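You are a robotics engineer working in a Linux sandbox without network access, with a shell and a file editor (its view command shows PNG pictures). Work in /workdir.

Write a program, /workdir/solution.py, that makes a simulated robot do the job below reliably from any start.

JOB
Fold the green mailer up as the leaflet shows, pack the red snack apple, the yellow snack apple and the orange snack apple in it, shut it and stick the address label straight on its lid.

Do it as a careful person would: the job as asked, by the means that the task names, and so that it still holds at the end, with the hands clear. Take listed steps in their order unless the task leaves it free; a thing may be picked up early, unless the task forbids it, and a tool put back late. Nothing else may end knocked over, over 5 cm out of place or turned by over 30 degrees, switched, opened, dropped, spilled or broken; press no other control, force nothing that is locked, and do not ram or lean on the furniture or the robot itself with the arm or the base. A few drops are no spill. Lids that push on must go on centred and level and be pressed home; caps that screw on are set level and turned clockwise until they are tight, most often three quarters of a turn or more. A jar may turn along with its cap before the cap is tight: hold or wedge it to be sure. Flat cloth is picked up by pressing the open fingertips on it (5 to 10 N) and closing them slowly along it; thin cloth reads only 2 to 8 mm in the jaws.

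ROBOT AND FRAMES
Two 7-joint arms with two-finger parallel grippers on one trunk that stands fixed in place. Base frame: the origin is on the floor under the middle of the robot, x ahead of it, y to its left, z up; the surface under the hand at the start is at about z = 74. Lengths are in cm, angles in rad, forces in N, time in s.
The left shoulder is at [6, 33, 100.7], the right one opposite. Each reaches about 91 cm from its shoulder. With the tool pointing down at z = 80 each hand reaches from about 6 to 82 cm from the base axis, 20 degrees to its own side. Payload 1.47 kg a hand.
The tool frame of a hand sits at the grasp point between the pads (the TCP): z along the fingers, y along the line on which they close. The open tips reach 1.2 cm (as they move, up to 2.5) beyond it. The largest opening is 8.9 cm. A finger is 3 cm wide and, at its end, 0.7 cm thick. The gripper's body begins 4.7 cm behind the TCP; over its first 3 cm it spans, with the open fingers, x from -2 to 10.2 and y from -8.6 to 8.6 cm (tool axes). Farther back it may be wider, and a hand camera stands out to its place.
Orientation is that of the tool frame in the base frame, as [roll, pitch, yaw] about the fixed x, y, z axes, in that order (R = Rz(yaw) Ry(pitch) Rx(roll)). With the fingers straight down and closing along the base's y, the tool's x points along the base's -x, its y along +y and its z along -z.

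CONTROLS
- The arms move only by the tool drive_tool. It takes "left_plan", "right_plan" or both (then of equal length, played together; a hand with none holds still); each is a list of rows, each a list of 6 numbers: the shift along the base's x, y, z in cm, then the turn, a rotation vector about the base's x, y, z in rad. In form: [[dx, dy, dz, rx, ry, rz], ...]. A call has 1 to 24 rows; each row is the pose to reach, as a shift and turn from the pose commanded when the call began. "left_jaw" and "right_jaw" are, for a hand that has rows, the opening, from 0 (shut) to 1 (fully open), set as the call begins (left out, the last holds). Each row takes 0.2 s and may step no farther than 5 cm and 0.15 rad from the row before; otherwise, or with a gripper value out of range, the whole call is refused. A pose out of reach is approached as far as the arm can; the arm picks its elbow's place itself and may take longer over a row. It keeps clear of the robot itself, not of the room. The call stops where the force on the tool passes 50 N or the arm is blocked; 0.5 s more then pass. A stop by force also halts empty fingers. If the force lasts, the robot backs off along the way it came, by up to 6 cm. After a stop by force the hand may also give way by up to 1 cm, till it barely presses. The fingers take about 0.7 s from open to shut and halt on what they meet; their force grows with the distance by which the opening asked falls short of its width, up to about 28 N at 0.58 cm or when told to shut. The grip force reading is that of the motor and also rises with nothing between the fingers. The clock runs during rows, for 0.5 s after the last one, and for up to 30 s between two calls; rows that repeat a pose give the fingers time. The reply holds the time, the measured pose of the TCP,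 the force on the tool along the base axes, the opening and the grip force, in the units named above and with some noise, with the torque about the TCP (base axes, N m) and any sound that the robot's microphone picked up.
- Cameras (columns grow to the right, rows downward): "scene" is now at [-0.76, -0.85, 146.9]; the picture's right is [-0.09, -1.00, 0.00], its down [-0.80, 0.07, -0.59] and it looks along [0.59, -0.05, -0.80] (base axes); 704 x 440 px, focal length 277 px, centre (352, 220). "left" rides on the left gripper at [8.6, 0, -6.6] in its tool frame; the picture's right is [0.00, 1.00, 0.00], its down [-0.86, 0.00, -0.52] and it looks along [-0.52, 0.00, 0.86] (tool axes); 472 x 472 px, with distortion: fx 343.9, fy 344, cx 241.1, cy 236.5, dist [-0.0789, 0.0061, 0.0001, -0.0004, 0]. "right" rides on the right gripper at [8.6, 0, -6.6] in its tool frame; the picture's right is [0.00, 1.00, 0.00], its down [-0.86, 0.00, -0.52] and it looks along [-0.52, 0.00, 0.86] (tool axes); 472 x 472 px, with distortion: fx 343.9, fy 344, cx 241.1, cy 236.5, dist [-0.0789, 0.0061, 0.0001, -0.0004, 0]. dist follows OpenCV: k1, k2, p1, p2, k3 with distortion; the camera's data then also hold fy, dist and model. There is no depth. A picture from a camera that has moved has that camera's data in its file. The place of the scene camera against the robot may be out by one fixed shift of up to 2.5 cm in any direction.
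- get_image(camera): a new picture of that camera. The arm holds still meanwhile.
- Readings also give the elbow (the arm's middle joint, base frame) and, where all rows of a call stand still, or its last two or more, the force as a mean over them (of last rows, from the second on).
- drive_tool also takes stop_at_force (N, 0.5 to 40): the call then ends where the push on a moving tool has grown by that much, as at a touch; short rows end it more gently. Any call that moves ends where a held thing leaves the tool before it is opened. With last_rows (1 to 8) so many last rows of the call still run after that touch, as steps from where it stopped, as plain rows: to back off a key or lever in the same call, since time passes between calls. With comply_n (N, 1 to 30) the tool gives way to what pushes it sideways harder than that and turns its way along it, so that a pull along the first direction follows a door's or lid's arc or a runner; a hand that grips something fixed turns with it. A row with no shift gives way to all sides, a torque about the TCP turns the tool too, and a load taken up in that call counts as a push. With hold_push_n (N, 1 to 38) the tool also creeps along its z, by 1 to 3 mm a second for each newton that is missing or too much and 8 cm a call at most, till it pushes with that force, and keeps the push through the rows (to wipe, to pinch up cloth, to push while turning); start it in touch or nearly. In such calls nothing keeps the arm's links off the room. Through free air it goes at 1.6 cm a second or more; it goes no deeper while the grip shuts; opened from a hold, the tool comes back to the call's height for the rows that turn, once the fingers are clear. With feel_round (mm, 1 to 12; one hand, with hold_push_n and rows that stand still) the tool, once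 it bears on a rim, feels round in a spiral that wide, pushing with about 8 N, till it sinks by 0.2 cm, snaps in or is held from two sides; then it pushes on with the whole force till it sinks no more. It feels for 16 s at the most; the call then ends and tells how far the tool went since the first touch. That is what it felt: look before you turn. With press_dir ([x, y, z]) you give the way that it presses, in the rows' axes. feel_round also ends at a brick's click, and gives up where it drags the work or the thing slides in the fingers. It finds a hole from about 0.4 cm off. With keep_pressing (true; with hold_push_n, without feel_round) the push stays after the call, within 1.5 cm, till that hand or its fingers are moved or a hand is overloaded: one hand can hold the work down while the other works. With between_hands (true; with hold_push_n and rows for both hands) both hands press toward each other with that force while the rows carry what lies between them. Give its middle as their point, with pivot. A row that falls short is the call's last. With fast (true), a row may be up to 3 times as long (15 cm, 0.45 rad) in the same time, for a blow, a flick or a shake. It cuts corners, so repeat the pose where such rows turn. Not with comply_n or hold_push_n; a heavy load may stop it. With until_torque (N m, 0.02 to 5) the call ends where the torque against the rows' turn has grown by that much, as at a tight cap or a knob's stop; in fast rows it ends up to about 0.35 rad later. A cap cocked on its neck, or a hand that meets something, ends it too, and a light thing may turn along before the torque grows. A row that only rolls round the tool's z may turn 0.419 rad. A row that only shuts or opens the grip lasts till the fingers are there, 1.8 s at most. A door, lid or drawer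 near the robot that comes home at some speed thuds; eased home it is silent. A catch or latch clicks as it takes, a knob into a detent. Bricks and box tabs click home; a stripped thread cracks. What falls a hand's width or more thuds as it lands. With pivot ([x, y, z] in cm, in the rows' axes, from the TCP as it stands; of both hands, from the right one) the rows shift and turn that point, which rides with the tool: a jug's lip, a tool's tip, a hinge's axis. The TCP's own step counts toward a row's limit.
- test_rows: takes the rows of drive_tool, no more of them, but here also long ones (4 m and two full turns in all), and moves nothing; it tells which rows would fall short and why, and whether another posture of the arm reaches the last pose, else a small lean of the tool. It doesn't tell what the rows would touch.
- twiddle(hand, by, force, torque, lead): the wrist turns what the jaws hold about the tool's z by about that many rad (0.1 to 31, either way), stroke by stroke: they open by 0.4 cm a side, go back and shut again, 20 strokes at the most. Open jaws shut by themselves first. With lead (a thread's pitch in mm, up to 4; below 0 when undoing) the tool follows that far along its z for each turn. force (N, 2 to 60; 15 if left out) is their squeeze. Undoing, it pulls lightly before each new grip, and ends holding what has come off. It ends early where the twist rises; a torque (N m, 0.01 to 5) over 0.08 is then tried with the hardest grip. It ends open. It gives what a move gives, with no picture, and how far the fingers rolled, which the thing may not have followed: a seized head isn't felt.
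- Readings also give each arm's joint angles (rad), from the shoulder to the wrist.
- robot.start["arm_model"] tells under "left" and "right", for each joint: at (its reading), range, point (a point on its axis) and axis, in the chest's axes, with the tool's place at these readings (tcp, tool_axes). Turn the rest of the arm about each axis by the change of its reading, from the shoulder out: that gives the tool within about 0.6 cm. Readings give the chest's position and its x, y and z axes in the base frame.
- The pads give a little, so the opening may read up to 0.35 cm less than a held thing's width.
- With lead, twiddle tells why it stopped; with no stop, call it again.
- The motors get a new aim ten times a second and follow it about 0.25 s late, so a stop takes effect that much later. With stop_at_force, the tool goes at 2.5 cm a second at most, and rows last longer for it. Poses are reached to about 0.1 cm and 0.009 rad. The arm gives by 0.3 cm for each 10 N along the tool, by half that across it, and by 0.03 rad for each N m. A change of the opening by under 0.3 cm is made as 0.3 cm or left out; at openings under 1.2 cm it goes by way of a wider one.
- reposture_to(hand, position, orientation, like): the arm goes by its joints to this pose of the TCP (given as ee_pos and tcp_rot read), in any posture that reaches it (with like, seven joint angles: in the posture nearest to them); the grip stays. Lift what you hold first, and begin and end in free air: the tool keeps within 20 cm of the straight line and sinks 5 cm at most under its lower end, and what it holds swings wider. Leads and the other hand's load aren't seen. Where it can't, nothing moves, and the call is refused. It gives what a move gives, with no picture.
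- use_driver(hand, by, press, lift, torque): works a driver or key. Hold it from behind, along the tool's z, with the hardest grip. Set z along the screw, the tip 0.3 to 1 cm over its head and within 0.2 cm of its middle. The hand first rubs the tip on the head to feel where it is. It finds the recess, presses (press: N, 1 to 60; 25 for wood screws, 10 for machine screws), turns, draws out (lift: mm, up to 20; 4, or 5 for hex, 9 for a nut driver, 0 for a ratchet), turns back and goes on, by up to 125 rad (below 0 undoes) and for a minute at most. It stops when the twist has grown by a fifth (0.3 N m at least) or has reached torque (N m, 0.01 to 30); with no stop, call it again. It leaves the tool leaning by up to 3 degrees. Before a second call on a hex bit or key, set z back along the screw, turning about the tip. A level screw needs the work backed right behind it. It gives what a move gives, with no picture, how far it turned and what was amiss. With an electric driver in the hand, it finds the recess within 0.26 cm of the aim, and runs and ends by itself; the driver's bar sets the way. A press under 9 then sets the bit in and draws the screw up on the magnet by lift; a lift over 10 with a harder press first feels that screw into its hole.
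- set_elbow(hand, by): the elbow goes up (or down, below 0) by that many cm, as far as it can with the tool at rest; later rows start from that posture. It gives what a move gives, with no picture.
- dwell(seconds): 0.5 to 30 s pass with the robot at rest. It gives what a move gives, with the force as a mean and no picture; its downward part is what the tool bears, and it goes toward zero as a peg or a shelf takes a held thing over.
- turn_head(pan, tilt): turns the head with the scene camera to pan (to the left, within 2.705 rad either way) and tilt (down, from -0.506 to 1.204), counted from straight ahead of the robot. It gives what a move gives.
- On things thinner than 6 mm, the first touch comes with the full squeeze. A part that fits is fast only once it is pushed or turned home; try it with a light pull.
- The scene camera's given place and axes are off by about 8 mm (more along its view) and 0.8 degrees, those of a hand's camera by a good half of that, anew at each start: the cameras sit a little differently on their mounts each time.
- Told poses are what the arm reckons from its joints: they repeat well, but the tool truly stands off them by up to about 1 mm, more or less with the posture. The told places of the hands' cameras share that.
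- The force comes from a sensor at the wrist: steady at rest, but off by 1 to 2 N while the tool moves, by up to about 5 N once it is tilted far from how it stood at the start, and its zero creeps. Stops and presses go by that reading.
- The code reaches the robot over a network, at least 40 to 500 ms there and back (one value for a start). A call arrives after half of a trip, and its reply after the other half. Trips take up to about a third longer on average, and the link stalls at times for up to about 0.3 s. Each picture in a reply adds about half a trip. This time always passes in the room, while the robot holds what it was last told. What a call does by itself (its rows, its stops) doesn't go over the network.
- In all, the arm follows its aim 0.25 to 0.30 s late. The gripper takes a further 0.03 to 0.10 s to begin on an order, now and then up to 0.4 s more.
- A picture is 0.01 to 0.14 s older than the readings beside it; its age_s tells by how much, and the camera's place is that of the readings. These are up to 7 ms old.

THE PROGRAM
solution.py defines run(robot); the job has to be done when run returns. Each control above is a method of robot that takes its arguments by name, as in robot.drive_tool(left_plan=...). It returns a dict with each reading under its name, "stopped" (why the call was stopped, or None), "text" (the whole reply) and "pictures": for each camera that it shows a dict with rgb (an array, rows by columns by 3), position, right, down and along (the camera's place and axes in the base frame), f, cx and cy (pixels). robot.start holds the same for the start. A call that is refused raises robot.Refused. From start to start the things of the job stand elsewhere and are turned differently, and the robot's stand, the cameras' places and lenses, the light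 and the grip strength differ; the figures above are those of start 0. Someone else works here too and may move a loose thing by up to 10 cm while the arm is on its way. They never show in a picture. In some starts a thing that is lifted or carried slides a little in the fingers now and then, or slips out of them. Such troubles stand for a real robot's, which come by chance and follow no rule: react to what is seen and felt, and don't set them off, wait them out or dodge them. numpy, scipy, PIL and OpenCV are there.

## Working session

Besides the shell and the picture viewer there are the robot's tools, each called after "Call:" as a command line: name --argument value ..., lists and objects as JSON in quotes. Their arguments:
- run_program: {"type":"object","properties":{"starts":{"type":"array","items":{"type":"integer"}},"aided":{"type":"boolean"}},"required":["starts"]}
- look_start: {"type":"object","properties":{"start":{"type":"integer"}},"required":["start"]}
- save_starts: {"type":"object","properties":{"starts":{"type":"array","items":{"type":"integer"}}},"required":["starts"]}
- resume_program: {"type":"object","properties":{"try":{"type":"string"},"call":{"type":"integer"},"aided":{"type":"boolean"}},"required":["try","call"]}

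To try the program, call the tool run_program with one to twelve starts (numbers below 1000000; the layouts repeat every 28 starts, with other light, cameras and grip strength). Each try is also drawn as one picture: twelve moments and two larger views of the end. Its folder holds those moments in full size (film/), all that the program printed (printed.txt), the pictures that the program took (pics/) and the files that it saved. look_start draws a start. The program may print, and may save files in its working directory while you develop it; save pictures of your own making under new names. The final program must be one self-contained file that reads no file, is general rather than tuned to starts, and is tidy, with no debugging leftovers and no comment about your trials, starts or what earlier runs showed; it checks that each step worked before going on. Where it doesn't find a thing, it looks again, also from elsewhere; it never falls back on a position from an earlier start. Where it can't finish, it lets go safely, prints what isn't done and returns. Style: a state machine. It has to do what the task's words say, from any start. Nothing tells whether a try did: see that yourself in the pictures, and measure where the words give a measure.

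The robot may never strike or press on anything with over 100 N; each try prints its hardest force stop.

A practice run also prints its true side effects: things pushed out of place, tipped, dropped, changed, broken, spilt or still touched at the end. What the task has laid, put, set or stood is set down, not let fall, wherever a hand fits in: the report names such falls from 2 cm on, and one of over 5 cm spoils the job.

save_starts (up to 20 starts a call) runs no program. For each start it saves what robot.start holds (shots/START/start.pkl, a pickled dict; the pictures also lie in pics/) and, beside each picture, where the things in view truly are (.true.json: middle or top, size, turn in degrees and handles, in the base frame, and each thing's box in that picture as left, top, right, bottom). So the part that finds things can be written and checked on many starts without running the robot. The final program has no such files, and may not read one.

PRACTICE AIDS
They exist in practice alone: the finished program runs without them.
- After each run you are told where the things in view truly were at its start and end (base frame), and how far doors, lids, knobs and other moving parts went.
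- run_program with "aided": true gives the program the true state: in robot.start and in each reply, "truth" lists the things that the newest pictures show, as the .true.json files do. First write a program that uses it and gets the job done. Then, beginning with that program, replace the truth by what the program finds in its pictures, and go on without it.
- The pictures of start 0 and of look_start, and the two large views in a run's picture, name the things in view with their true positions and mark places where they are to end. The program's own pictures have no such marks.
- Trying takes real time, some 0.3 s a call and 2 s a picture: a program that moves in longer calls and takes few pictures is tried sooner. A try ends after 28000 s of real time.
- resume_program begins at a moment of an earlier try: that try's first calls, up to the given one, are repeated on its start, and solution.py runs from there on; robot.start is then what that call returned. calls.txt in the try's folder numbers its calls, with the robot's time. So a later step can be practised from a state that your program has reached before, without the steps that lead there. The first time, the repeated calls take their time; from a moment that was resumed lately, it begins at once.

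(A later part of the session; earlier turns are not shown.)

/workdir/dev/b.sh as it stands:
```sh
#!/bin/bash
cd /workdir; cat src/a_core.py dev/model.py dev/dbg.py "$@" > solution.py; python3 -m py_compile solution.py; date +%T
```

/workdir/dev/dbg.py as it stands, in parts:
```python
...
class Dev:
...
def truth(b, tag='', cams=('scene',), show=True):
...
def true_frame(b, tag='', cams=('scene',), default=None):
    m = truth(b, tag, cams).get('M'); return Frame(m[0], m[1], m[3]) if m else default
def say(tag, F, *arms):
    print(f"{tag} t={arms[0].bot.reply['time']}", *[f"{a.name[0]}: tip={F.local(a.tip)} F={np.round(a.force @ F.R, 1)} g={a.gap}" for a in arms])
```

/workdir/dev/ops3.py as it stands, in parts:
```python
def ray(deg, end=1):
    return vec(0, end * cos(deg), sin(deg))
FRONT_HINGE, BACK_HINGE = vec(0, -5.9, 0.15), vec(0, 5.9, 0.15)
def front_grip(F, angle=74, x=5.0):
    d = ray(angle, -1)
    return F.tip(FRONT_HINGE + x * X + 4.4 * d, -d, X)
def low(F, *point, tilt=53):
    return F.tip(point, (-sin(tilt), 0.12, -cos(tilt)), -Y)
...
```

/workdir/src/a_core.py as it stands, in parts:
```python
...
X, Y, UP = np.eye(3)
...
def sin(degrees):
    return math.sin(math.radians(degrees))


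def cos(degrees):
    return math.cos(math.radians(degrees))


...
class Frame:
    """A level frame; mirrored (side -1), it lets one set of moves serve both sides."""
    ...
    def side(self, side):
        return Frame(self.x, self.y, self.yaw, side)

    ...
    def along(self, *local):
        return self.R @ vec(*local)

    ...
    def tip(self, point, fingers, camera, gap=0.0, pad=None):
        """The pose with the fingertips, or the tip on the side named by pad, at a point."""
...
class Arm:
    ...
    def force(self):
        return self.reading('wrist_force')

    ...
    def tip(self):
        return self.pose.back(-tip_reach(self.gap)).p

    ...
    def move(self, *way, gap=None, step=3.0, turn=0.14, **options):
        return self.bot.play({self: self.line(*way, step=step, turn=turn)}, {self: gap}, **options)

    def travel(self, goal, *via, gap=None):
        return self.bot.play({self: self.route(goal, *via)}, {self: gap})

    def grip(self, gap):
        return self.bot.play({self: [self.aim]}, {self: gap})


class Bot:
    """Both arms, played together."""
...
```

View /workdir/dev/m.png

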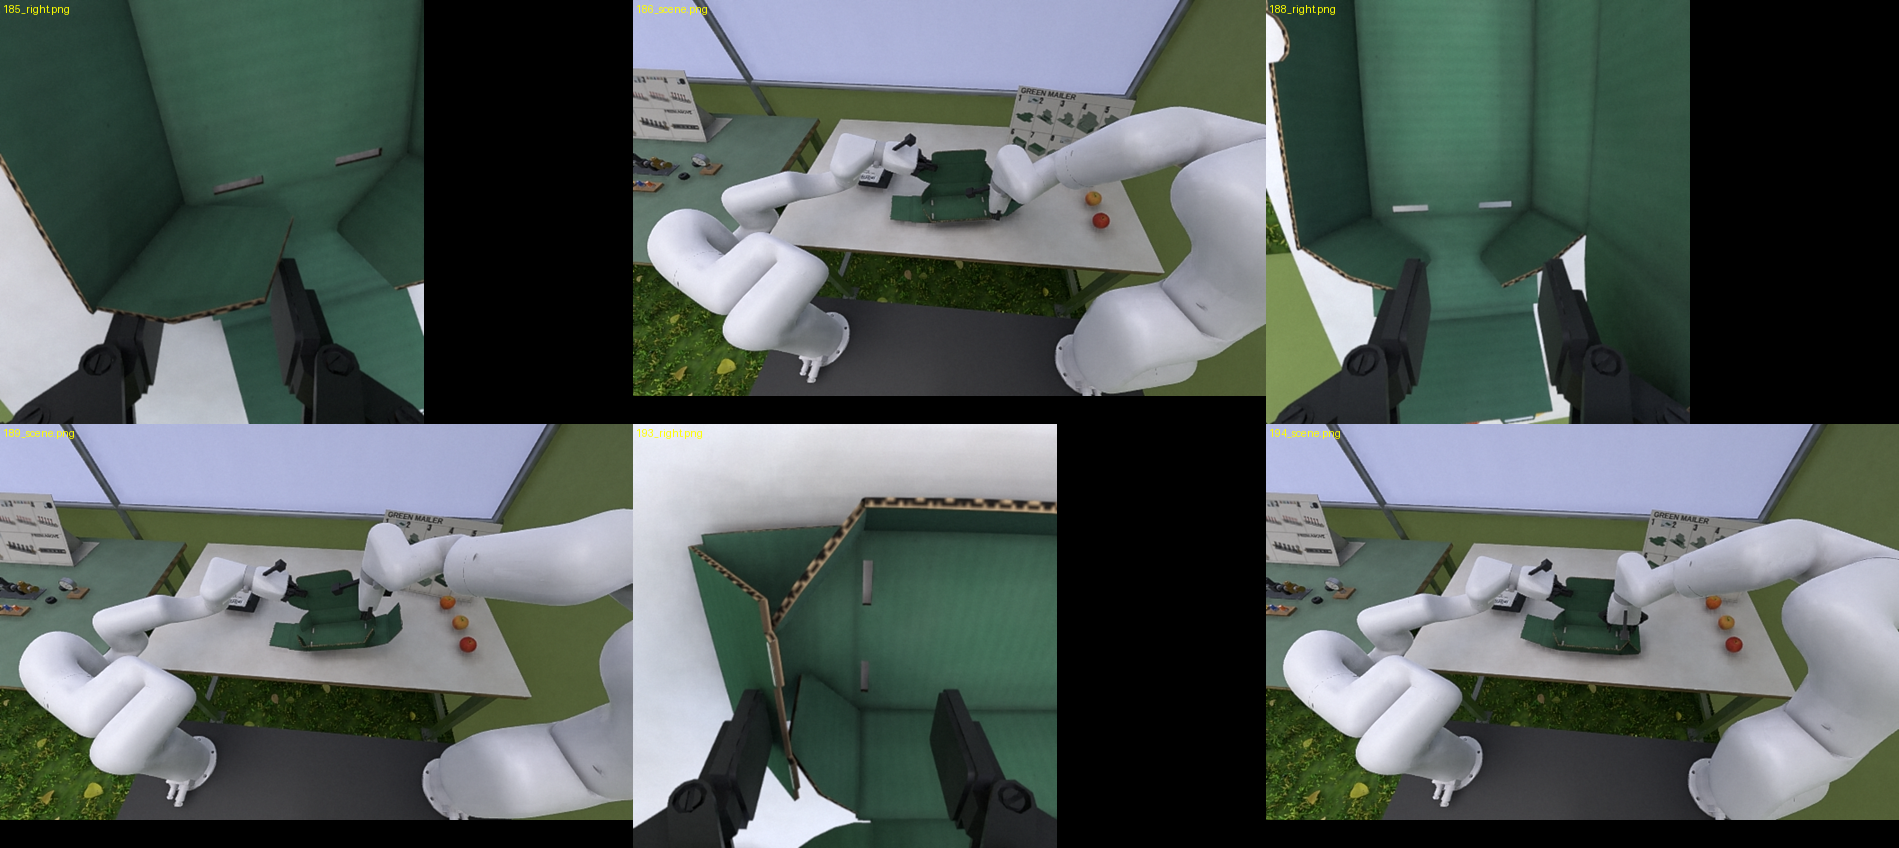

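```bash
cd /workdir; for r in 024 025; do echo == $r; cut -c1-200 runs/${r}_start7/printed.txt | head -50; sed -n '/^def run/,$p' runs/${r}_start7/solution.py; done
```

```text
== 024
[-0.1, -0.14, -0.02]
ANG 118 30s M=(48.1, -0.4, 74.1, -90.0, 0) front=69.2 back=53.3
ANG 118 x3 M=(48.1, -0.4, 74.1, -90.0, 0) front=69.2 back=52.6
[-0.1, -0.14, 0.02]
ANG 126 M=(48.3, -0.4, 74.2, -90.0, 1) front=124.8 back=52.2
[-0.03, -0.1, -0.04]
ANG 134 M=(48.4, -0.4, 74.2, -90.0, 1) front=132.9 back=52.2
ANG rest M=(48.0, -0.5, 74.1, -90.0, 0) front=74.3 back=52.4
ANG rest 20 s M=(48.0, -0.5, 74.1, -90.0, 0) front=74.3 back=52.4
def run(robot):
    b=Bot(robot); F=Frame(48.1,-0.1,-90)
    b.go('left',[(F.p((-22,-3,25)),None)])
    def arcto(a,c): b.go('right',[pinch(F,1,t,x=5.1) for t in np.linspace(a,c,int(abs(a-c)/6)+2)[1:]])
    def rest(tag):
        b.jaw('right',4); b.angles(tag,('right',)); b.jaw('right',0)
    arcto(80,118); b.last=robot.dwell(seconds=30); print(b.last['right_moment']); arcto(118,75); rest('118 30s')
    for i in range(3): arcto(75,118); arcto(118,75)
    rest('118 x3')
    arcto(75,126); print(b.last['right_moment']); b.angles('126',('right',)); arcto(126,134); print(b.last['right_moment']); b.angles('134',('right',)); arcto(134,78); b.jaw('right',4); b.angles('rest',('right',))
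    b.last=robot.dwell(seconds=20); b.angles('rest 20 s',('right',))
== 025
140 t=73.2 l: tip=[2.7  3.39 0.9 ] F=[-0.1  4.5 12. ] g=0.0 r: tip=[ 3.04 -3.21  3.53] F=[ 1.5 -7.   4.6] g=0.0
ANG  M=(40.2, 2.5, 74.1, -92.0, 0) back=55.8 front=139.2 R front ear=-8.4 L front ear=-8.4
free t=75.6 l: tip=[-10.73   2.84   9.91] F=[ 0.6 -0.1 -0.4] g=0.0 r: tip=[ 2.98 -2.94  3.58] F=[-0.3 -1.2  3.2] g=0.0
ANG  M=(41.1, 2.6, 74.1, -90.0, 0) front=134.0 back=54.8
158 t=78.2 r: tip=[ 3.11 -2.01  2.31] F=[-0.2 -0.3  0.1] g=0.0
ANG  M=(46.0, 2.7, 74.2, -84.0, 0) front=79.6 R front ear=-1.3 L front ear=-1.3 back=52.6
ANG rest M=(46.0, 2.7, 74.1, -84.0, 0) front=75.6 L front ear=-1.3 R front ear=-1.3 back=52.6
   press [-2.7  1.  18. ]
   press [-2.5  0.5 16.5]
178 t=94.3 r: tip=[ 3.07 -1.45  0.89] F=[ 1.  -1.8  6.9] g=0.0
ANG  M=(47.4, 3.6, 74.1, -84.0, 0) front=76.2 R front ear=-1.3 L front ear=-1.3 back=51.7
ANG rest M=(47.4, 3.6, 74.1, -84.0, 0) L front ear=-1.3 front=74.8 R front ear=-1.3 back=51.7 tuck flap=1.3
def run(robot):
    b=Bot(robot); F=Frame(40.2,2.5,-92)
    def P(th,r=5.6):
        tilt=np.interp(th,(140,170),(18,0)); return ramp(F,arc(th,r),tilt=tilt)
    b.go('right',[P(t) for t in (128,134,140,140)]); b.say('140',F,*HANDS); b.angles('',('right',))
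    b.go('left',[corner(F,(0.5,3.5,2),(0.45,0.05,-1),-X),corner(F,(-12,3.5,10),(0.45,0.05,-1),-X)]); b.say('free',F,*HANDS); b.angles('',('right',))
    for top in (158,178):
        b.go('right',[P(t) for t in np.r_[np.arange(140,top,5),top,top,top]]); b.say(top,F,'right'); b.angles('',('right',))
        b.go('right',[P(t) for t in range(top-10,69,-10)]); b.angles('rest',('right','left'))
        if top<170: break
    b.go('left',[corner(F,(1.5,3.5,3),(0.45,0.05,-1),-X)]); hold(b,'left',F,(1.5,3.5),(0.45,0.05,-1),-X)
    b.go('right',[P(t) for t in range(80,141,10)])
    b.go('left',[corner(F,(0.5,3.5,2),(0.45,0.05,-1),-X),corner(F,(-12,3.5,10),(0.45,0.05,-1),-X)])
    top=178
    b.go('right',[P(t) for t in np.r_[np.arange(140,top,5),top,top,top]]); b.say(top,F,'right'); b.angles('',('right',))
    b.go('right',[P(t) for t in range(top-10,69,-10)]); b.angles('rest',('right','left'))
```

```bash
cd /workdir; for r in 027 028 029; do echo == $r; cut -c1-220 runs/${r}_start7/printed.txt | head -60; done
```

```text
== 027
front ear t=126.0 l: tip=[11.44 -3.85  3.28] F=[ 0.3 -0.8 -1.1] g=0.0 r: tip=[-5.08 -6.69  4.49] F=[-1.2 -0.3  1.3] g=0.33
ANG  (49.0, -3.2, 74.2, -90.0, 0) LfrontE=73 back=53 front=80
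back ear t=131.8 l: tip=[11.74  4.56  3.57] F=[ 0.   0.  -1.2] g=0.0 r: tip=[-5.08 -6.66  4.47] F=[-0.7 -1.   0.6] g=0.33
ANG  (49.0, -3.1, 74.2, -90.0, 0) LbackE=73 LfrontE=35 back=65 front=80
ANG tipped (49.3, -3.1, 75.9, -90.0, 17) LbackE=35 LfrontE=35 back=53 front=80
ANG on (49.0, -3.2, 74.2, -90.0, 0) LbackE=35 LfrontE=35 Linner=4 Louter=8 Ltop=4 back=53 front=80
half t=143.7 l: tip=[17.82 -2.45  8.52] F=[ 0.7 -1.5 -1.8] g=0.0 r: tip=[-5.06 -6.6   4.52] F=[-1.4  0.4  2.2] g=0.33
ANG half (49.2, -3.2, 74.3, -90.0, 1) LbackE=35 LfrontE=36 Linner=12 Louter=11 Ltop=66 back=53 front=79
up t=146.6 l: tip=[12.28 -0.88  7.42] F=[27.6 -5.9 33.6] g=0.0 r: tip=[-6.09 -6.56  4.43] F=[-19.2  -2.1   6.4] g=0.39
ANG up (49.5, -4.5, 74.1, -93.0, 0) LbackE=35 LfrontE=40 Linner=43 Louter=14 Ltop=71 front=78
ANG left done (49.0, -3.1, 74.2, -90.0, 0) LfrontE=35 Linner=18 Ltop=48 back=53 front=80
ANG free (49.0, -3.1, 74.2, -90.0, 0) LbackE=35 LfrontE=35 Linner=18 Ltop=48
pinch t=161.5 l: tip=[ 5.06 -6.69  4.44] F=[-0.4 -0.2 -0.1] g=0.27
front ear t=171.7 l: tip=[-5.08 -6.6   4.47] F=[-1.3 -0.4  0.7] g=0.33 r: tip=[11.41 -3.86  3.26] F=[ 0.9 -0.1 -0.3] g=0.0
ANG  (46.1, 12.0, 74.2, -90.0, 0) LbackE=35 LfrontE=35 Ltop=48 RfrontE=72 front=79
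back ear t=177.6 l: tip=[-5.05 -6.6   4.48] F=[-0.4 -0.7  0.1] g=0.33 r: tip=[11.74  4.61  3.57] F=[ 0.8  0.8 -0.5] g=0.0
ANG  (46.0, 11.9, 74.2, -90.0, 0) LfrontE=35 RbackE=73 RfrontE=35 back=63 front=80
ANG tipped (46.3, 11.9, 75.9, -91.0, 17) LbackE=35 LfrontE=35 Linner=18 Ltop=48 RfrontE=35 back=53 front=80
ANG on (46.0, 12.0, 74.2, -90.0, 0) LbackE=35 LfrontE=35 Linner=18 Ltop=48 RfrontE=35 Rinner=4 Router=8 Rtop=4 back=52 front=80
half t=189.1 l: tip=[-4.98 -6.62  4.47] F=[-0.5  0.8  1. ] g=0.33 r: tip=[17.83 -2.4   8.58] F=[ 1.1 -0.4 -0.5] g=0.0
ANG half (46.1, 12.0, 74.2, -90.0, 0) LbackE=35 LfrontE=35 Ltop=48 RbackE=35 RfrontE=35 Rinner=12 Router=10 Rtop=66 front=79
  STOP stopped in row 9 (right hand): the force on the tool passed its limit at 52 N (the readings are from after the stop); th
Traceback (most recent call last):
  File "solution.py", line 373, in run
    ears(b, R, box); raise_side(b, R, box); curl(b, R, box); truth(b, 'right done')
                     ~~~~~~~~~~^^^^^^^^^^^
  File "solution.py", line 339, in raise_side
    arm.move(*way[4:], step=1.2); say('up', F, *b.arms); truth(b, 'up', (arm.name, 'scene'))
    ~~~~~~~~^^^^^^^^^^^^^^^^^^^^
  File "solution.py", line 223, in move
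    return self.bot.play({self: self.line(*way, step=step, turn=turn)}, {self: gap}, **options)
           ~~~~~~~~~~~~~^^^^^^^^^^^^^^^^^^^^^^^^^^^^^^^^^^^^^^^^^^^^^^^^^^^^^^^^^^^^^^^^^^^^^^^
  File "solution.py", line 264, in play
    raise Trouble(stopped or f'the {short[0]} arm fell short')
<run_path>.Trouble: stopped in row 9 (right hand): the force on the tool passed its limit at 52 N (the readings are from after the stop); the commanded pose is now the measured one
== 028
apple 5.16 [ 0.1  0.  -0.9]
apple 5.19 [-0.1 -0.1 -1.1]
apple 5.25 [-0.1 -0.1 -1.5]
ANG free (47.4, 0.5, 74.1, -93.0, 0) back=52 front=69
pinch t=157.1 r: tip=[ 5.  -7.1  4.4] F=[-0.5 -0.   0.2] g=0.27
front ear t=177.6 l: tip=[ 8.68 -1.75  3.83] F=[ 0.  -0.1 -0.2] g=0.0 r: tip=[-5.   -7.11  4.36] F=[-0.7  0.2  0.2] g=0.33
ANG  (54.0, -7.1, 74.2, -90.0, 0) LfrontE=117 back=52 front=74
back ear t=184.9 l: tip=[9.25 2.4  4.05] F=[ 0.4 -0.3 -0.7] g=0.0 r: tip=[-5.02 -7.08  4.39] F=[-1.1 -0.3  0.1] g=0.27
ANG  (54.0, -7.1, 74.2, -90.0, 0) LbackE=105 LfrontE=60 back=64 front=74
ANG tipped (54.3, -7.0, 75.9, -90.0, 17) LfrontE=60 back=52 front=74
ANG on (54.0, -7.2, 74.2, -90.0, 0) LbackE=53 LfrontE=60 Linner=4 Louter=8 Ltop=5 back=51 front=74
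half t=196.9 l: tip=[17.84 -2.39  8.56] F=[-0.1 -0.4 -1.3] g=0.0 r: tip=[-5.04 -7.09  4.36] F=[-1.4 -0.   0.7] g=0.33
ANG half (54.0, -7.2, 74.2, -90.0, 0) LbackE=57 LfrontE=72 Linner=8 Louter=47 Ltop=9 back=51 front=74
up t=201.1 l: tip=[10.93 -1.52  6.15] F=[ 0.7 -0.9  0.1] g=0.0 r: tip=[-5.05 -7.08  4.35] F=[-1.8  0.2  0.1] g=0.33
ANG up (54.1, -7.2, 74.2, -90.0, 0) LbackE=88 LfrontE=89 Linner=1 Louter=88 Ltop=1 front=74
ANG left done (54.0, -7.1, 74.2, -90.0, 0) LfrontE=68 Linner=1 Ltop=1 back=48 front=74
ANG free (54.0, -7.1, 74.1, -90.0, 0) LbackE=53 LfrontE=63 Linner=1 Louter=40 Ltop=1
pinch t=217.0 l: tip=[ 4.98 -7.09  4.36] F=[ 0.   0.  -0.2] g=0.27
front ear t=227.4 l: tip=[-5.05 -7.08  4.34] F=[-0.9  0.7  0.2] g=0.33 r: tip=[ 8.68 -1.78  3.81] F=[ 0.9 -0.3  0.2] g=0.0
ANG  (54.0, 2.1, 74.2, -90.0, 0) LfrontE=60 Louter=31 RfrontE=114 back=48 front=73
back ear t=234.8 l: tip=[-5.05 -7.1   4.33] F=[-1.1 -0.6 -0.6] g=0.27 r: tip=[9.29 2.42 4.02] F=[1.3 0.5 0. ] g=0.0
ANG  (54.0, 2.1, 74.2, -90.0, 0) LfrontE=60 Louter=31 RbackE=101 RfrontE=58 back=65 front=74
ANG tipped (54.3, 2.0, 76.0, -90.0, 18) LbackE=53 LfrontE=60 Linner=1 Louter=31 RfrontE=58 back=53 front=73
ANG on (54.0, 2.1, 74.2, -90.0, 1) LbackE=53 LfrontE=60 Linner=1 Louter=31 RfrontE=58 Rinner=4 Router=8 Rtop=4 front=73
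half t=246.7 l: tip=[-5.04 -7.07  4.41] F=[-1.3  0.2  0.3] g=0.33 r: tip=[17.83 -2.34  8.6 ] F=[ 1.4 -0.2  0.2] g=0.0
ANG half (54.0, 2.1, 74.2, -90.0, 1) LbackE=53 LfrontE=60 Louter=31 RbackE=56 RfrontE=71 Rinner=8 Router=45 Rtop=10 front=73
up t=250.9 l: tip=[-5.05 -7.07  4.39] F=[-1.6  0.3 -0.2] g=0.33 r: tip=[10.95 -1.56  6.13] F=[ 1.9 -0.5  0.5] g=0.0
ANG up (54.0, 2.1, 74.2, -90.0, 1) LbackE=53 LfrontE=60 Louter=31 RbackE=87 RfrontE=88 Rinner=1 Router=87 Rtop=1 front=73
curl t=258.0 l: tip=[-5.2  -6.97  4.25] F=[-2.6  0.  -1.3] g=0.33 r: tip=[ 6.24 -1.38  9.19] F=[ 3.1 -1.2  6.1] g=0.0
ANG curl (54.1, 2.3, 74.2, -90.0, 0) LfrontE=60 Louter=31 RbackE=94 RfrontE=99 Rinner=62 Router=93 Rtop=9 back=46 front=74
ANG right done (54.1, 2.1, 74.2, -90.0, 0) LbackE=53 LfrontE=60 Linner=1 Louter=30 RfrontE=72 Rinner=31 Rtop=9 back=46 front=74
== 029
lid t=275.4 l: tip=[ 7.16 17.31 12.34] F=[-1.3 -0.3 -0.1] g=0.33
upright t=278.7 l: tip=[ 7.17  4.5  17.05] F=[-1.6 -0.5  4.7] g=0.33
ANG upright (49.3, 0.1, 74.2, -90.0, 0) LbackE=51 LfrontE=60 RbackE=54 Rinner=31 Rtop=9 back=86 lid=11
over t=294.9 l: tip=[-7.1   5.25 17.05] F=[-0.  -0.2  4.6] g=0.33 r: tip=[ 9.27 -0.97  5.33] F=[0.  0.2 0.1] g=6.51
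ANG over (49.4, 0.2, 74.2, -90.0, 0) RbackE=54 RfrontE=58 Rinner=31 Router=9 Rtop=9 front=68 lid=10
g5.5 t=297.0 r: tip=[ 8.14 -0.95  4.6 ] F=[-0.3  0.   0.2] g=5.52
g4.7 t=298.2 r: tip=[ 8.6  -0.96  3.85] F=[-0.3  0.2 -0.1] g=4.71
ANG  (49.5, 0.1, 74.1, -90.0, 0) RbackE=54 RfrontE=58 Router=8 Rtop=9 back=87 front=68 lid=10
g3.9 t=300.1 r: tip=[ 8.97 -0.94  3.55] F=[-0.4  0.1  0. ] g=3.93
g3.1 t=301.6 r: tip=[ 9.3  -1.    3.48] F=[-0.6  0.1  0.1] g=3.12
g2.3 t=303.2 r: tip=[ 9.74 -0.98  3.46] F=[-0.4  0.2  0.1] g=2.31
ANG  (49.5, 0.1, 74.1, -90.0, 0) RbackE=54 RfrontE=58 Rinner=31 Router=8 Rtop=9 front=68 lid=10
g1.6 t=305.1 r: tip=[10.05 -0.98  3.45] F=[-0.3  0.   0. ] g=1.65
shut t=306.7 l: tip=[-7.07  5.22 17.05] F=[ 0.9 -0.7  4. ] g=0.33 r: tip=[10.04 -0.96  3.41] F=[-0.4 -0.1  0. ] g=0.0
ANG shut (49.5, 0.1, 74.1, -90.0, 0) RbackE=54 RfrontE=58 Rinner=31 Router=8 Rtop=9 front=68 lid=10
```

```bash
cd /workdir; cat dev/ops2.py | head -60; cat dev/ops.py | head -70; sed -n '/^def run/,$p' runs/023_start7/solution.py; cat dev/mock.py
```

```text
SIDE={'left':-1,'right':1}
OTHER={'left':'right','right':'left'}
def corner(F,point,z,x):
    R=aim(z,x); return F.pose(np.asarray(point,float)+1.45*np.sign(R[2,0])*R[:,0]*min(1,abs(R[2,0])*10),z,x)
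def ramp(F,c,x=3.2,tilt=18):
    z=A(-0.25,sin(tilt),-cos(tilt)); return F.pose(A(x,*c)-1.5*aim(z,Y)[:,0],z,Y)
def arc(th,r=5.4): return -5.9-r*cos(th)-0.15*sin(th),0.15+r*sin(th)-0.15*cos(th)
def moved(F,pose,d): return pose[0]+F.d(d),pose[1]
def pinch(F,k,t=80,x=None,v=4.4):
    x=x or (5 if k>0 else 6.5)
    d=A(0,-cos(t),sin(t)); p,R=F.pose(A(k*x,-5.9,0.15)+v*d,-d,k*X); return p,R
def ear(F,k,s,t,psi,out=0.0,back=0.0):
    d=A(0,s*cos(t),sin(t)); n=A(0,-s*sin(t),cos(t)); tilt=65 if s>0 else 50
    e=k*X*cos(psi)+n*sin(psi); m=k*X*sin(psi)-n*cos(psi)
    z=A(-k*sin(tilt),0,-cos(tilt)); R=aim(z,UP+0.5*n*(s<0)); r=np.interp(psi,(0,90),(2.8,3.6))
    h=1.5*abs(R[:,0]@m)+0.7*abs(R[:,1]@m)
    return F.pose(A(k*10,s*5.9,0.15)+4.2*d+r*e+(0.15+h+out)*m-back*unit(z),z,R[:,0])
def under(F,k,x,z,y=-3.5,tilt=50): return F.pose((k*x,y,z),(-k*sin(tilt),0,-cos(tilt)),Y)
RAISE=[(23.6,1.0),(21.5,2.5),(18.5,4.5),(15,6),(12,6.3),(10.0,6.0)]
def tipped(F,pose,deg):
    o=F.p((0,5.9,0)); R=rot(F.d(X),-deg); return o+R@(pose[0]-o),R@pose[1]
def wrap(F,k,x,z,g,phi=3,y=-1.0): return F.pose((k*x,y,z),(-k*sin(phi),0,-cos(phi)),-Y,g,-k*X)
def alpha(F,k,lift=0.0,out=0.0,lean=12):
    R=rot(X,lean)@rot(Y,-k*5)@aim(-UP,k*X); return F.pose((k*10.2,2.65-out,6.45+lift),R[:,2],R[:,0],OPEN,Y)
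def shove(F,k,y,x=8.0): 
    z=A(-k*0.85,-0.25,-0.5); return F.pose(A(k*x,y,5.3)+1.5*aim(z,Y)[:,0],z,Y)
def hold(b,h,F,point,z,x,force=13):
    b.go(h,[corner(F,A(*point,0.8),z,x)])
    b.go(h,[corner(F,A(*point,0.1),z,x)],step=0.25)
    for _ in range(3):
        miss=force-b.force(h)[2]; print('   press',b.force(h))
        if abs(miss)<4: break
        b.shift(h,-UP*np.clip(miss/35,-0.3,0.3))
def push_ears(b,h,F):
    k=SIDE[h]
    for s,ts,end in ((-1,(80,80,80),125),(1,(53,70,62),105)):
        E=lambda p,*a:ear(F,k,s,np.interp(p,(0,45,100),ts),p,*a)
        b.travel(h,moved(F,E(0,0.8,4.5),(0,0,4)),gap=0)
        b.go(h,[E(0,0.8,4.5),E(0,0.8)]+[E(p) for p in np.linspace(0,end,13)]); b.say('ear',F,*HANDS); b.angles('',(h,))
        b.go(h,[E(90),E(70,0,8)])
def raise_side(b,h,F):
    k=SIDE[h]; o=OTHER[h]; P=pinch(F,-k)
    b.travel(h,under(F,k,27.5,8))
    b.go(o,[tipped(F,P,d) for d in (6,12,17)]); b.angles('tipped',(h,))
    b.go(h,[under(F,k,27.5,1.0),under(F,k,*RAISE[0])])
    b.go(o,[tipped(F,P,d) for d in (12,6,0)]); b.angles('on',(h,))
    b.go(h,[under(F,k,*c) for c in RAISE[1:]],step=1.0); b.say('up',F,*HANDS); b.angles('up',(h,'scene'))
    b.go(h,[under(F,k,*c) for c in ((13,6),(18,5),(25,7),(27,14))])
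def cage(b,F,G):
    def P(F,s,x,z,y=13.3): return F.pose((s*x,y,z),-UP,s*X)
    side={'left':-1,'right':1}
    b.rows({h:b.route(h,P(F,s,15,10,14)) for h,s in side.items()},{h:0 for h in HANDS})
    b.rows({h:b.path(h,[P(F,s,15,1,14),P(F,s,15,0.1,14)]) for h,s in side.items()})
    b.rows({h:b.path(h,[P(F,s,13.3,0.0)],0.6) for h,s in side.items()}); b.say('in',F,*HANDS)
    b.rows({h:b.path(h,[P(F,s,11.3,0.0,13.1)],0.15) for h,s in side.items()},stop_at_force=4); b.say('seat',F,*HANDS); b.angles('seat',('left',))
    rel={h:(F.inv(b.cmd[h][0]),F.R.T@b.cmd[h][1]) for h in HANDS}
    n=int(max(np.linalg.norm(G.o-F.o)/1.2,abs(G.yaw-F.yaw)/3))+1
    Fs=[Frame(*(F.o+(G.o-F.o)*t)[:2],F.yaw+(G.yaw-F.yaw)*t) for t in np.arange(1,n+1)/n]
    b.rows({h:[(f.p(rel[h][0]),f.R@rel[h][1]) for f in Fs] for h in HANDS}); b.say('moved',G,*HANDS); b.angles('moved',('left','right'))
    b.rows({h:b.path(h,[P(G,s,13.6,0.2,13.6),P(G,s,14,8,13.6)]) for h,s in side.items()})
def corner(F,point,z,x):
    R=aim(z,x); return F.pose(np.asarray(point,float)+1.3*np.sign(R[2,0])*R[:,0]*min(1,abs(R[2,0])*10),z,x)
def hold(b,h,F,point,z,x,depth=0.75):
    b.go(h,[corner(F,A(*point,1.0),z,x)])
    b.go(h,[corner(F,A(*point,0.3-depth),z,x)],step=0.4)
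def back_wall(b,F,edge):
    L=lambda y,z:F.pose((-7,y,z),-UP,-Y)
    def T(th,gap,x=6.0,r=21.5):
        roll=min(th,100); tilt=np.interp(th,(6,30,80,120),(25,0,0,-30)); lean=np.interp(th,(25,85),(0,25))
        d=A(0,cos(roll),sin(roll)); n=A(0,-sin(roll),cos(roll))
        z=(-X*cos(lean)-d*sin(lean))*cos(tilt)-n*sin(tilt)
        return F.pose(A(x,5.9,0.15)+r*A(0,cos(th),sin(th))-0.15*n,z,d,gap,-n)
    b.rows({'left':b.route('left',L(-13.3,4)),'right':b.route('right',T(6,OPEN,x=13),[F.p((22,22,14))])},{'left':0,'right':OPEN})
    lever=edge+12.0
    b.go('left',[L(-13.3,0.6)]); b.go('left',[L(-13.3,0.3-lever*sin(15.5))],step=0.3)
    b.angles('seesaw',('right',))
    b.go('right',[T(6,OPEN)])
    b.go('left',[L(-13.3,1.5)],step=0.5)
    z=(0.15,0.6,-0.79)
    b.travel('left',corner(F,(-8,-3,3),z,-Y),[L(-13.3,4)[0]])
    hold(b,'left',F,(-8,-3),z,-Y,0.85); b.say('held',F,*HANDS); b.angles('held',('right',)); print(b.q('left'))
    b.go('right',[T(t,OPEN) for t in range(10,41,5)])
    b.go('right',[T(t,5) for t in range(45,134,4)],gap=5); b.say('133',F,*HANDS); print(b.q('right'))
    b.angles('133',('right','scene'))
    b.go('right',[T(t,5) for t in range(128,62,-5)]+[T(63,5,x=12,r=27)])
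def front_wall(b,F):
    g=4.5; z=A(0,sin(35),-cos(35))
    def Q(th,s=1.5):
        d=A(0,-cos(th),sin(th)); n=A(0,-sin(th),-cos(th))
        e=A(5,-5.9,0.15)+6.9*d+0.15*n
        return F.pose(e-s*(A(0,-cos(55),sin(55)) if th<55 else d),z,X,g,-Y)
    P=lambda y,zz:F.pose((5,y,zz),z,X,g,-Y)
    zl=(0,-0.2,-1)
    b.go('left',[corner(F,(-8,-3,2),(0.15,0.6,-0.79),-Y)])
    b.rows({'left':b.route('left',corner(F,(-7,1,2),zl,-Y)),'right':b.route('right',P(-15,8),[F.p((24,5,22))])},{'right':g})
    hold(b,'left',F,(-7,1),zl,-Y)
    b.go('right',[P(-15,-1.2),Q(0)],step=2); b.say('under',F,*HANDS)
    b.go('right',[Q(t) for t in range(5,126,5)]); b.say('125',F,*HANDS)
    b.angles('125',('right',))
    b.go('right',[Q(t) for t in range(115,54,-10)]+[Q(55,-6)])
def run(robot):
    b=Bot(robot)
    F=Frame(48.4,3.6,-105)
    cage(b,F,Frame(39.5,2,-90))
    F=b.frame(('left',),'caged')
    back_wall(b,F,32.5-F.o[0])
    F=b.frame(('scene',),'back')
    front_wall(b,F)
    F=b.frame(('scene','right'),'front')
def run(robot):
    b=Bot(robot)
    F=Frame(39.7,2.5,-92)
    b.go('left',[corner(F,(-8,-3,2),(0.15,0.6,-0.79),-Y)])
    zl=(0.45,0.05,-1)
    b.rows({'left':b.route('left',corner(F,(1.5,3.5,3),zl,-X)),'right':b.route('right',F.pose((16,0,22),-UP,Y))},{'right':0})
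    hold(b,'left',F,(1.5,3.5),zl,-X)
    b.say('held',F,'left'); F=b.frame(('right',),'held')
    b.go('right',[ramp(F,(-13.5,10)),ramp(F,(-13.5,-3)),ramp(F,(-12.55,-3))])
    b.go('right',[ramp(F,c) for c in [(-11.4,0.6),(-10,3)]+[arc(t) for t in range(55,124,6)]+[arc(123)]*3],step=0.7); b.say('123',F,*HANDS); d=b.angles('',('right',))
    if d.get('front',0)<60: return
    b.last=robot.dwell(seconds=10); b.say('123 later',F,'right')
    for t in (110,100,90,80,70,60):
        b.go('right',[ramp(F,arc(t))]*4); b.say(str(t),F,'right')
    b.angles('rest',('right',))
    b.go('right',[moved(F,ramp(F,arc(55)),(0,0,8))])
    b.go('left',[corner(F,(-9,2,14),zl,-X)])
    F=b.frame(('scene',),'front')
    b.travel('right',moved(F,pinch(F,1),(0,-1,8)),gap=6)
    b.go('right',[pinch(F,1)]); b.jaw('right',0); b.say('pinch',F,'right')
    G=Frame(48,0,-90)
    b.go('right',[pinch(G,1)],step=1.5); b.say('moved',G,'right'); F=b.frame(('right','scene'),'moved')
    push_ears(b,'left',F)
    b.angles('',('scene',))
# kinematic mock: python3 dev/mock.py RUN CALL  (start state from a run's call) runs solution.py
import sys, json, re, math, numpy as np, runpy
from scipy.spatial.transform import Rotation
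S = runpy.run_path('solution.py')
Kin, Pose, spin, turn_between, MODEL = S['Kinematics'], S['Pose'], S['spin'], S['turn_between'], S['MODEL']
class Mock:
    class Refused(Exception): pass
    def __init__(s, poses):
        s.K = {h: Kin(MODEL[h], np.array([0, 0, 100.7])) for h in MODEL}; s.P = dict(poses); s.t = 0; s.gap = {'left': 0, 'right': 0}
        s.q = {h: s.K[h].posture(s.P[h]) for h in MODEL}; s.start = s.rep(); s.n = 0; s.log = []
    def rep(s):
        d = {'time': round(s.t, 1), 'stopped': None, 'text': '', 'chest position': [0, 0, 100.7], 'truth': []}
        for h in s.P:
            d.update({h + '_ee_pos': s.P[h].p, h + '_tcp_rot': Rotation.from_matrix(s.P[h].R).as_euler('xyz'), h + '_wrist_force': [0, 0, 13], h + '_moment': [0, 0, 0],
                      h + '_finger_gap': max(s.gap[h], 0.3), h + '_joint angles': s.q[h].copy()})
        return d
    def get_image(s, camera): return {'text': '', 'truth': [], 'pictures': {}}
    def drive_tool(s, **kw):
        s.n += 1; out = []; P0 = dict(s.P); st = {h: [] for h in s.P}; near = 99
        n = max(len(kw.get(h + '_plan', [])) for h in s.P)
        for i in range(n):
            for h in s.P:
                if h + '_plan' not in kw: continue
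                r = np.array(kw[h + '_plan'][i]); p = Pose(P0[h].p + r[:3], spin(r[3:]) @ P0[h].R)
                assert np.linalg.norm(p.p - s.P[h].p) <= 5.0001 and np.linalg.norm(turn_between(s.P[h].R, p.R)) <= .15001, ('row too long', s.n, i)
                s.P[h] = p; s.q[h], e = s.K[h].refine(p, s.q[h], 5); st[h].append(np.r_[s.q[h], e])
                if h + '_jaw' in kw: s.gap[h] = kw[h + '_jaw'] * 8.89
            pts = {}
            for h in s.P:
                c = s.K[h].chain(s.q[h])[1]; P = s.P[h]
                pts[h] = np.array([P.back(d).p for d in (8, 12, 16, 20, 25)] + [c[4], (c[4] + c[3]) / 2, P.back(8).p + 6 * P.R[:, 0]])
            near = min(near, np.linalg.norm(pts['left'][:, None] - pts['right'], axis=-1).min())
        s.t += .2 * n + .6
        for h, a in st.items():
            if not a: continue
            a = np.array(a); warn = '!' * int(a[:, 5].min() < .2 or np.abs(a[:, 6]).max() > 2.95 or a[:, 7].max() > .02 or np.abs(a[:, 4]).max() > 2.5 or near < 14)
            if warn or VERB: out.append(f'{warn}{h[0]} J3 {np.abs(a[:,2]).max():.1f} J4 {a[:,3].max():.1f} J5[{a[:,4].min():.1f},{a[:,4].max():.1f}] J6[{a[:,5].min():.2f},{a[:,5].max():.1f}] J7[{a[:,6].min():.1f},{a[:,6].max():.1f}] e={a[:,7].max():.3f}')
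        if out:
            import traceback
            where = [f'{f.name}:{f.lineno}' for f in traceback.extract_stack() if f.filename.endswith('solution.py') and f.name not in ('play', 'move', 'travel', 'call', 'grip')][-1]
            print(f'   #{s.n} {where} n={n} near={near:.0f}', *out)
        return s.rep()
VERB = '-v' in sys.argv
if __name__ == '__main__':
    ax = S['axes']
    m = Mock({'left': Pose([40, 22, 98], ax((0, 0, -1), (0, 1, 0))), 'right': Pose([41, -5, 82], ax((0, 0, -1), (0, -1, 0)))})
    S['run'](m); print('time', m.t, 'calls', m.n)
```

```bash
cd /workdir; cat >> dev/ops3.py <<'EOF'
def corner(F, point, fingers, camera):
    g = F.tip(point, fingers, camera)
    return g + 1.45 * np.sign(g.R[2, 0]) * g.R[:, 0] * min(1, abs(g.R[2, 0]) * 10)
def press(arm, pose, force=13):
    arm.move(pose + 0.5 * UP); arm.move(pose + -0.2 * UP, step=0.25)
    for _ in range(3):
        miss = force - arm.force[2]
        if abs(miss) < 4: break
        arm.move(arm.aim + -UP * np.clip(miss / 35, -0.3, 0.3))
EOF
cat > dev/r.py <<'EOF'
def run(robot):
    b = Bot(Dev(robot)); L, R = b.arms
    box = Frame(48.1, -0.1, -90); F = box
    R.grip(4); R.move(R.aim + F.along(0, -1.5, 8), R.aim + F.along(3, -4, 9))
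    h = corner(F, (0.5, 4.3, 0.3), (0.45, 0.05, -1), -X)
    L.travel(h + 10 * UP, gap=0); press(L, h, 16); say('held', F, L)
    def P(th, r=5.4):
        return corner(F, FRONT_HINGE + 3.2 * X + r * ray(th, -1) + 0.15 * ray(th - 90, -1) - 0.7 * Y, (-0.4, 0.12, -1), X)
    R.travel(P(55) + F.along(0, -1, 6), gap=0)
    R.move(*[P(t) for t in range(55, 141, 5)], step=1); say('140', F, L, R)
    for t in (150, 160, 168, 174, 179):
        if R.move(P(t - 4), P(t), step=1, stop_at_force=25): print('stopped')
        say(t, F, L, R)
        if t in (160, 179): truth(b, t, ('right',))
    R.move(*[P(t) for t in range(170, 59, -8)], step=1.5); truth(b, 'rest', ('right',))
    R.move(P(55) + F.along(0, -1, 7)); L.move(h + F.along(-3, 0, 8), h + F.along(-14, 0, 14))
    box = true_frame(b, 'free', ('right', 'scene'), box)
    g = front_grip(box, 80, 7); R.travel(g + box.along(0, -1, 9), gap=6); R.move(g); R.grip(0)
    F = box.side(-1); d, n = ray(80, -1), ray(170, -1)
    def E(x, gap, v=3.0, out=0.4):
        return F.tip(FRONT_HINGE + x * X + v * d - (0.15 + out) * n, -d * cos(20) - X * sin(20), X, gap, -Y)
    L.travel(low(F, 19, -10, 12), gap=0)
    L.move(*[low(F, *p) for p in ((17, -10.2, 5), (13.6, -10, 2.6), (13.5, -7, 2.8), (13, -5.2, 3), (12, -3.6, 3.4), (10.5, -2.3, 3.8))], step=1.5)
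    truth(b, 'ear a', ('left',))
    L.move(low(F, 14, -2, 5), low(F, 18, -2, 10)); truth(b, 'ear a rest', ('left',))
    L.travel(E(17, 4.0, 10), gap=4.0); L.move(E(16, 4.0)); L.move(E(5.8, 4.0), step=1); say('swept', F, L, R); truth(b, 'swept', ('left',))
    for gp in (3, 2, 1.3): L.move(E(5.8, gp), gap=gp)
    L.move(E(5.8, 0.6, out=0), gap=0); say('flat', F, L, R); truth(b, 'flat', ('left',))
    L.move(E(5.8, 4), gap=4); L.move(E(16, 4), E(17, 4, 10)); truth(b, 'ear rest', ('left', 'scene'))
EOF
dev/b.sh dev/ops3.py dev/r.py; python3 dev/mock.py | tail -20
```

```text
10:30:34
   #11 run:399 n=2 near=10 !r J3 0.0 J4 2.3 J5[0.9,0.9] J6[0.29,0.3] J7[1.3,1.3] e=0.000
174 t=17.4 l: tip=[1.83 4.27 0.67] F=[ 0.  0. 13.] g=0.3 r: tip=[ 1.84 -1.31  1.37] F=[ 0.  0. 13.] g=0.3
   #12 run:399 n=2 near=10 !r J3 0.0 J4 2.3 J5[0.9,0.9] J6[0.28,0.3] J7[1.3,1.3] e=0.000
179 t=18.4 l: tip=[1.83 4.27 0.67] F=[ 0.  0. 13.] g=0.3 r: tip=[ 1.84 -1.26  0.9 ] F=[ 0.  0. 13.] g=0.3
ANG 179 None 
   #13 run:402 n=14 near=10 !r J3 0.0 J4 2.5 J5[0.8,0.9] J6[0.26,0.3] J7[1.3,1.5] e=0.000
ANG rest None 
ANG free None 
ANG ear a None 
ANG ear a rest None 
swept t=44.4 l: tip=[ 5.8  -4.99  3.36] F=[ 0.  0. 13.] g=3.9999999999999996 r: tip=[-7.   -6.66  4.46] F=[ 0.  0. 13.] g=0.3
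ANG swept None 
   #25 run:414 n=1 near=17 !l J3 0.0 J4 2.5 J5[1.0,1.0] J6[0.20,0.2] J7[1.3,1.3] e=0.000
   #26 run:414 n=1 near=17 !l J3 0.0 J4 2.5 J5[1.0,1.0] J6[0.19,0.2] J7[1.3,1.3] e=0.000
   #27 run:414 n=1 near=17 !l J3 0.0 J4 2.5 J5[1.0,1.0] J6[0.19,0.2] J7[1.3,1.3] e=0.000
   #28 run:415 n=1 near=17 !l J3 0.0 J4 2.5 J5[1.0,1.0] J6[0.19,0.2] J7[1.3,1.3] e=0.000
flat t=47.6 l: tip=[ 5.81 -6.28  3.15] F=[ 0.  0. 13.] g=0.3 r: tip=[-7.   -6.66  4.46] F=[ 0.  0. 13.] g=0.3
ANG flat None 
ANG ear rest None 
time 50.39999999999999 calls 30
```

```bash
cd /workdir; sed -i 's/(0.45, 0.05, -1)/(0.6, 0.0, -1)/; s/(-0.4, 0.12, -1)/(-0.55, 0.02, -1)/; s/-d \* cos(20) - X \* sin(20)/-d * cos(8) - X * sin(8)/' dev/r.py; dev/b.sh dev/ops3.py dev/r.py; python3 dev/mock.py | grep '#'
```

```text
10:30:42
   #7 run:397 n=24 near=13 !r J3 0.0 J4 2.6 J5[0.9,1.1] J6[0.41,0.5] J7[1.2,1.5] e=0.000
   #8 run:399 n=2 near=13 !r J3 0.0 J4 2.3 J5[1.0,1.0] J6[0.49,0.5] J7[1.2,1.2] e=0.000
   #9 run:399 n=2 near=12 !r J3 0.0 J4 2.3 J5[1.0,1.0] J6[0.48,0.5] J7[1.2,1.2] e=0.000
   #10 run:399 n=2 near=12 !r J3 0.0 J4 2.3 J5[1.1,1.1] J6[0.47,0.5] J7[1.2,1.2] e=0.000
   #11 run:399 n=2 near=12 !r J3 0.0 J4 2.3 J5[1.1,1.1] J6[0.47,0.5] J7[1.1,1.2] e=0.000
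   #12 run:399 n=2 near=12 !r J3 0.0 J4 2.2 J5[1.1,1.1] J6[0.46,0.5] J7[1.1,1.1] e=0.000
   #13 run:402 n=14 near=12 !r J3 0.0 J4 2.5 J5[1.0,1.1] J6[0.43,0.5] J7[1.2,1.3] e=0.000
```

Call:
resume_program --try "runs/023_start7" --call 53 --aided true

```text
start 7: the program ran to its end; ended at 180 s after 44 calls; force stops 0; side effects: apple mailer front is still touched; picture: runs/031_start7/film.png
truly, at the start (base frame, cm): green mailer middle [48.4, 3.6, 74.1], turned -105.0 degrees; snack apple middle [48.2, -34.5, 76.5], turned -3.0 degrees; green mailer inside top [48.8, 3.5, 74.3], turned -105.0 degrees; snack apple middle [62.7, -37.9, 76.6], turned -105.0 degrees; snack apple middle [61.9, -20.2, 76.6], turned -143.0 degrees; address label middle [60.8, 35.2, 81.5], turned -94.0 degrees; green mailer front wall middle [39.4, 6.0, 74.1], turned to 0.0 degrees (shut 90.0, open 0.0); green mailer left front ear middle [42.8, 18.2, 74.1], turned to -0.0 degrees (shut 90.0, open 0.0); green mailer left outer wall middle [52.0, 16.9, 74.1], turned to -0.0 degrees (shut 90.0, open 0.0); green mailer back wall middle [57.4, 1.1, 74.1], turned to -0.0 degrees (shut 90.0, open 0.0); green mailer left wall top middle [53.0, 20.5, 74.1], turned to 0.0 degrees (shut 90.0, open 0.0); green mailer left back ear middle [60.6, 13.3, 74.1], turned to 0.0 degrees (shut 90.0, open 0.0); green mailer right inner wall middle [42.8, -17.0, 74.1], turned to 0.0 degrees (shut 90.0, open 0.0); green mailer right front ear middle [36.2, -6.2, 74.1], turned to -0.0 degrees (shut 90.0, open 0.0); green mailer left inner wall middle [54.0, 24.1, 74.1], turned to 0.0 degrees (shut 90.0, open 0.0); green mailer right outer wall middle [44.8, -9.7, 74.1], turned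 to -0.0 degrees (shut 90.0, open 0.0)
truly, at the end (base frame, cm): green mailer middle [48.2, -0.4, 74.3], turned -90.0 degrees; snack apple middle [48.2, -34.5, 76.5], turned -3.0 degrees; green mailer inside top [48.6, -0.4, 74.5], turned -90.0 degrees; snack apple middle [62.7, -37.9, 76.6], turned -105.0 degrees; green mailer right front ear middle [40.2, -12.5, 77.2], turned to -38.2 degrees (shut 90.0, open 0.0); green mailer front wall middle [41.8, -0.5, 77.8], turned to 79.9 degrees (shut 90.0, open 0.0); green mailer right outer wall middle [48.3, -14.2, 74.2], turned to 0.8 degrees (shut 90.0, open 0.0); green mailer left front ear middle [39.2, 9.1, 77.3], turned to -99.4 degrees (shut 90.0, open 0.0); green mailer left wall top middle [48.2, 17.2, 74.6], turned to -0.1 degrees (shut 90.0, open 0.0); green mailer left inner wall middle [48.2, 20.9, 74.6], turned to -0.1 degrees (shut 90.0, open 0.0); green mailer left outer wall middle [48.2, 13.4, 74.5], turned to 0.1 degrees (shut 90.0, open 0.0); green mailer right wall top middle [48.3, -18.0, 74.2], turned to 0.2 degrees (shut 90.0, open 0.0); green mailer right back ear middle [56.3, -13.0, 76.7], turned to 0.1 degrees (shut 90.0, open 0.0); green mailer back wall middle [56.4, -0.4, 76.9], turned to 50.3 degrees (shut 90.0, open 0.0); green mailer right inner wall middle [48.3, -21.7, 74.2], turned to 0.1 degrees (shut 90.0, open 0.0); green mailer left back ear middle [56.2, 12.2, 77.0], turned to 0.1 degrees (shut 90.0, open 0.0)
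truly, parts that move: green mailer front wall turns from 90 (shut) to 0 (open) degrees: 0 at the start, 0 to 162.1 on the way, 79.9 at the end; green mailer left front ear turns from 90 (shut) to 0 (open) degrees: -0 at the start, -140 to 0.1 on the way, -99.4 at the end; green mailer left outer wall turns from 90 (shut) to 0 (open) degrees: -0 at the start, -0 to 0.3 on the way, 0.1 at the end; green mailer back wall turns from 90 (shut) to 0 (open) degrees: -0 at the start, -0 to 52.5 on the way, 50.3 at the end; green mailer left wall top turns from 90 (shut) to 0 (open) degrees: 0 at the start, -0.2 to 0 on the way, -0.1 at the end; green mailer left back ear turns from 90 (shut) to 0 (open) degrees: 0 at the start, 0 to 0.1 on the way, 0.1 at the end; green mailer right inner wall turns from 90 (shut) to 0 (open) degrees: 0 at the start, 0 to 0.1 on the way, 0.1 at the end; green mailer right front ear turns from 90 (shut) to 0 (open) degrees: -0 at the start, -78.8 to 0.5 on the way, -38.2 at the end
held t=124.6 l: tip=[1.77 4.4  1.06] F=[-1.8 -4.7 12.9] g=0.0
140 t=131.8 l: tip=[1.81 4.48 1.04] F=[ 0.2 -2.3 11.4] g=0.0 r: tip=[ 1.93 -2.62  4.59] F=[-1.5 -2.9  4.6] g=0.0
150 t=133.1 l: tip=[1.8  4.5  1.04] F=[-0.3 -1.9 11.5] g=0.0 r: tip=[ 1.92 -2.13  4.07] F=[ 1.2 -6.1 10.6] g=0.0
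160 t=134.3 l: tip=[1.78 4.55 1.05] F=[ 0.4 -1.  10.6] g=0.0 r: tip=[ 1.94 -1.73  3.58] F=[ 2.4 -8.5 17.4] g=0.0
ANG 160 (48.4, -0.2, 74.1, -90.0, 0) LfrontE=-36 RfrontE=-36 back=52 front=150
168 t=135.8 l: tip=[1.78 4.55 1.04] F=[ 0.2 -1.1 11.1] g=0.0 r: tip=[ 1.92 -1.29  2.75] F=[ 1.  -4.7 13.5] g=0.0
174 t=137.0 l: tip=[1.78 4.55 1.05] F=[ 0.4 -0.6 10.5] g=0.0 r: tip=[ 1.94 -1.26  2.56] F=[ 3.5 -9.  23.1] g=0.0
179 t=138.2 l: tip=[1.78 4.55 1.05] F=[ 0.4 -0.3 10.1] g=0.0 r: tip=[ 1.92 -1.22  2.52] F=[  5.3 -12.3  31.1] g=0.0
ANG 179 (48.4, -0.2, 74.1, -90.0, 0) LfrontE=-79 RfrontE=-79 back=52 front=162
ANG rest (48.4, -0.2, 74.1, -90.0, 0) LfrontE=-41 RfrontE=-41 back=52 front=93
ANG free (48.3, -0.1, 74.1, -90.0, 0) LfrontE=-41 RfrontE=-41 back=52 front=93 tuck flap=1
ANG ear a (48.2, -0.1, 74.2, -90.0, 0) LfrontE=-41 RfrontE=-39 back=52 front=80
ANG ear a rest (48.2, -0.1, 74.2, -90.0, 0) LfrontE=-41 RfrontE=-39 front=80
swept t=170.1 l: tip=[ 7.52 -5.21  2.9 ] F=[25.2 -5.8  0.3] g=4.11 r: tip=[-8.52 -6.21  4.44] F=[-24.5   4.3   5.6] g=0.33
ANG swept (49.0, -2.3, 74.2, -92.0, 0) LfrontE=-140 RfrontE=-39 back=50 front=80
flat t=175.1 l: tip=[ 7.43 -6.34  2.72] F=[23.9 -2.9  0.1] g=2.28 r: tip=[-8.5  -6.17  4.46] F=[-23.7   4.5   5.5] g=0.33
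ANG flat (49.0, -2.1, 74.2, -92.0, 1) LfrontE=-140 RfrontE=-39 back=50 front=79
ANG ear rest (48.2, -0.4, 74.3, -90.0, 1) LfrontE=-99 RfrontE=-38 back=50 front=80
```

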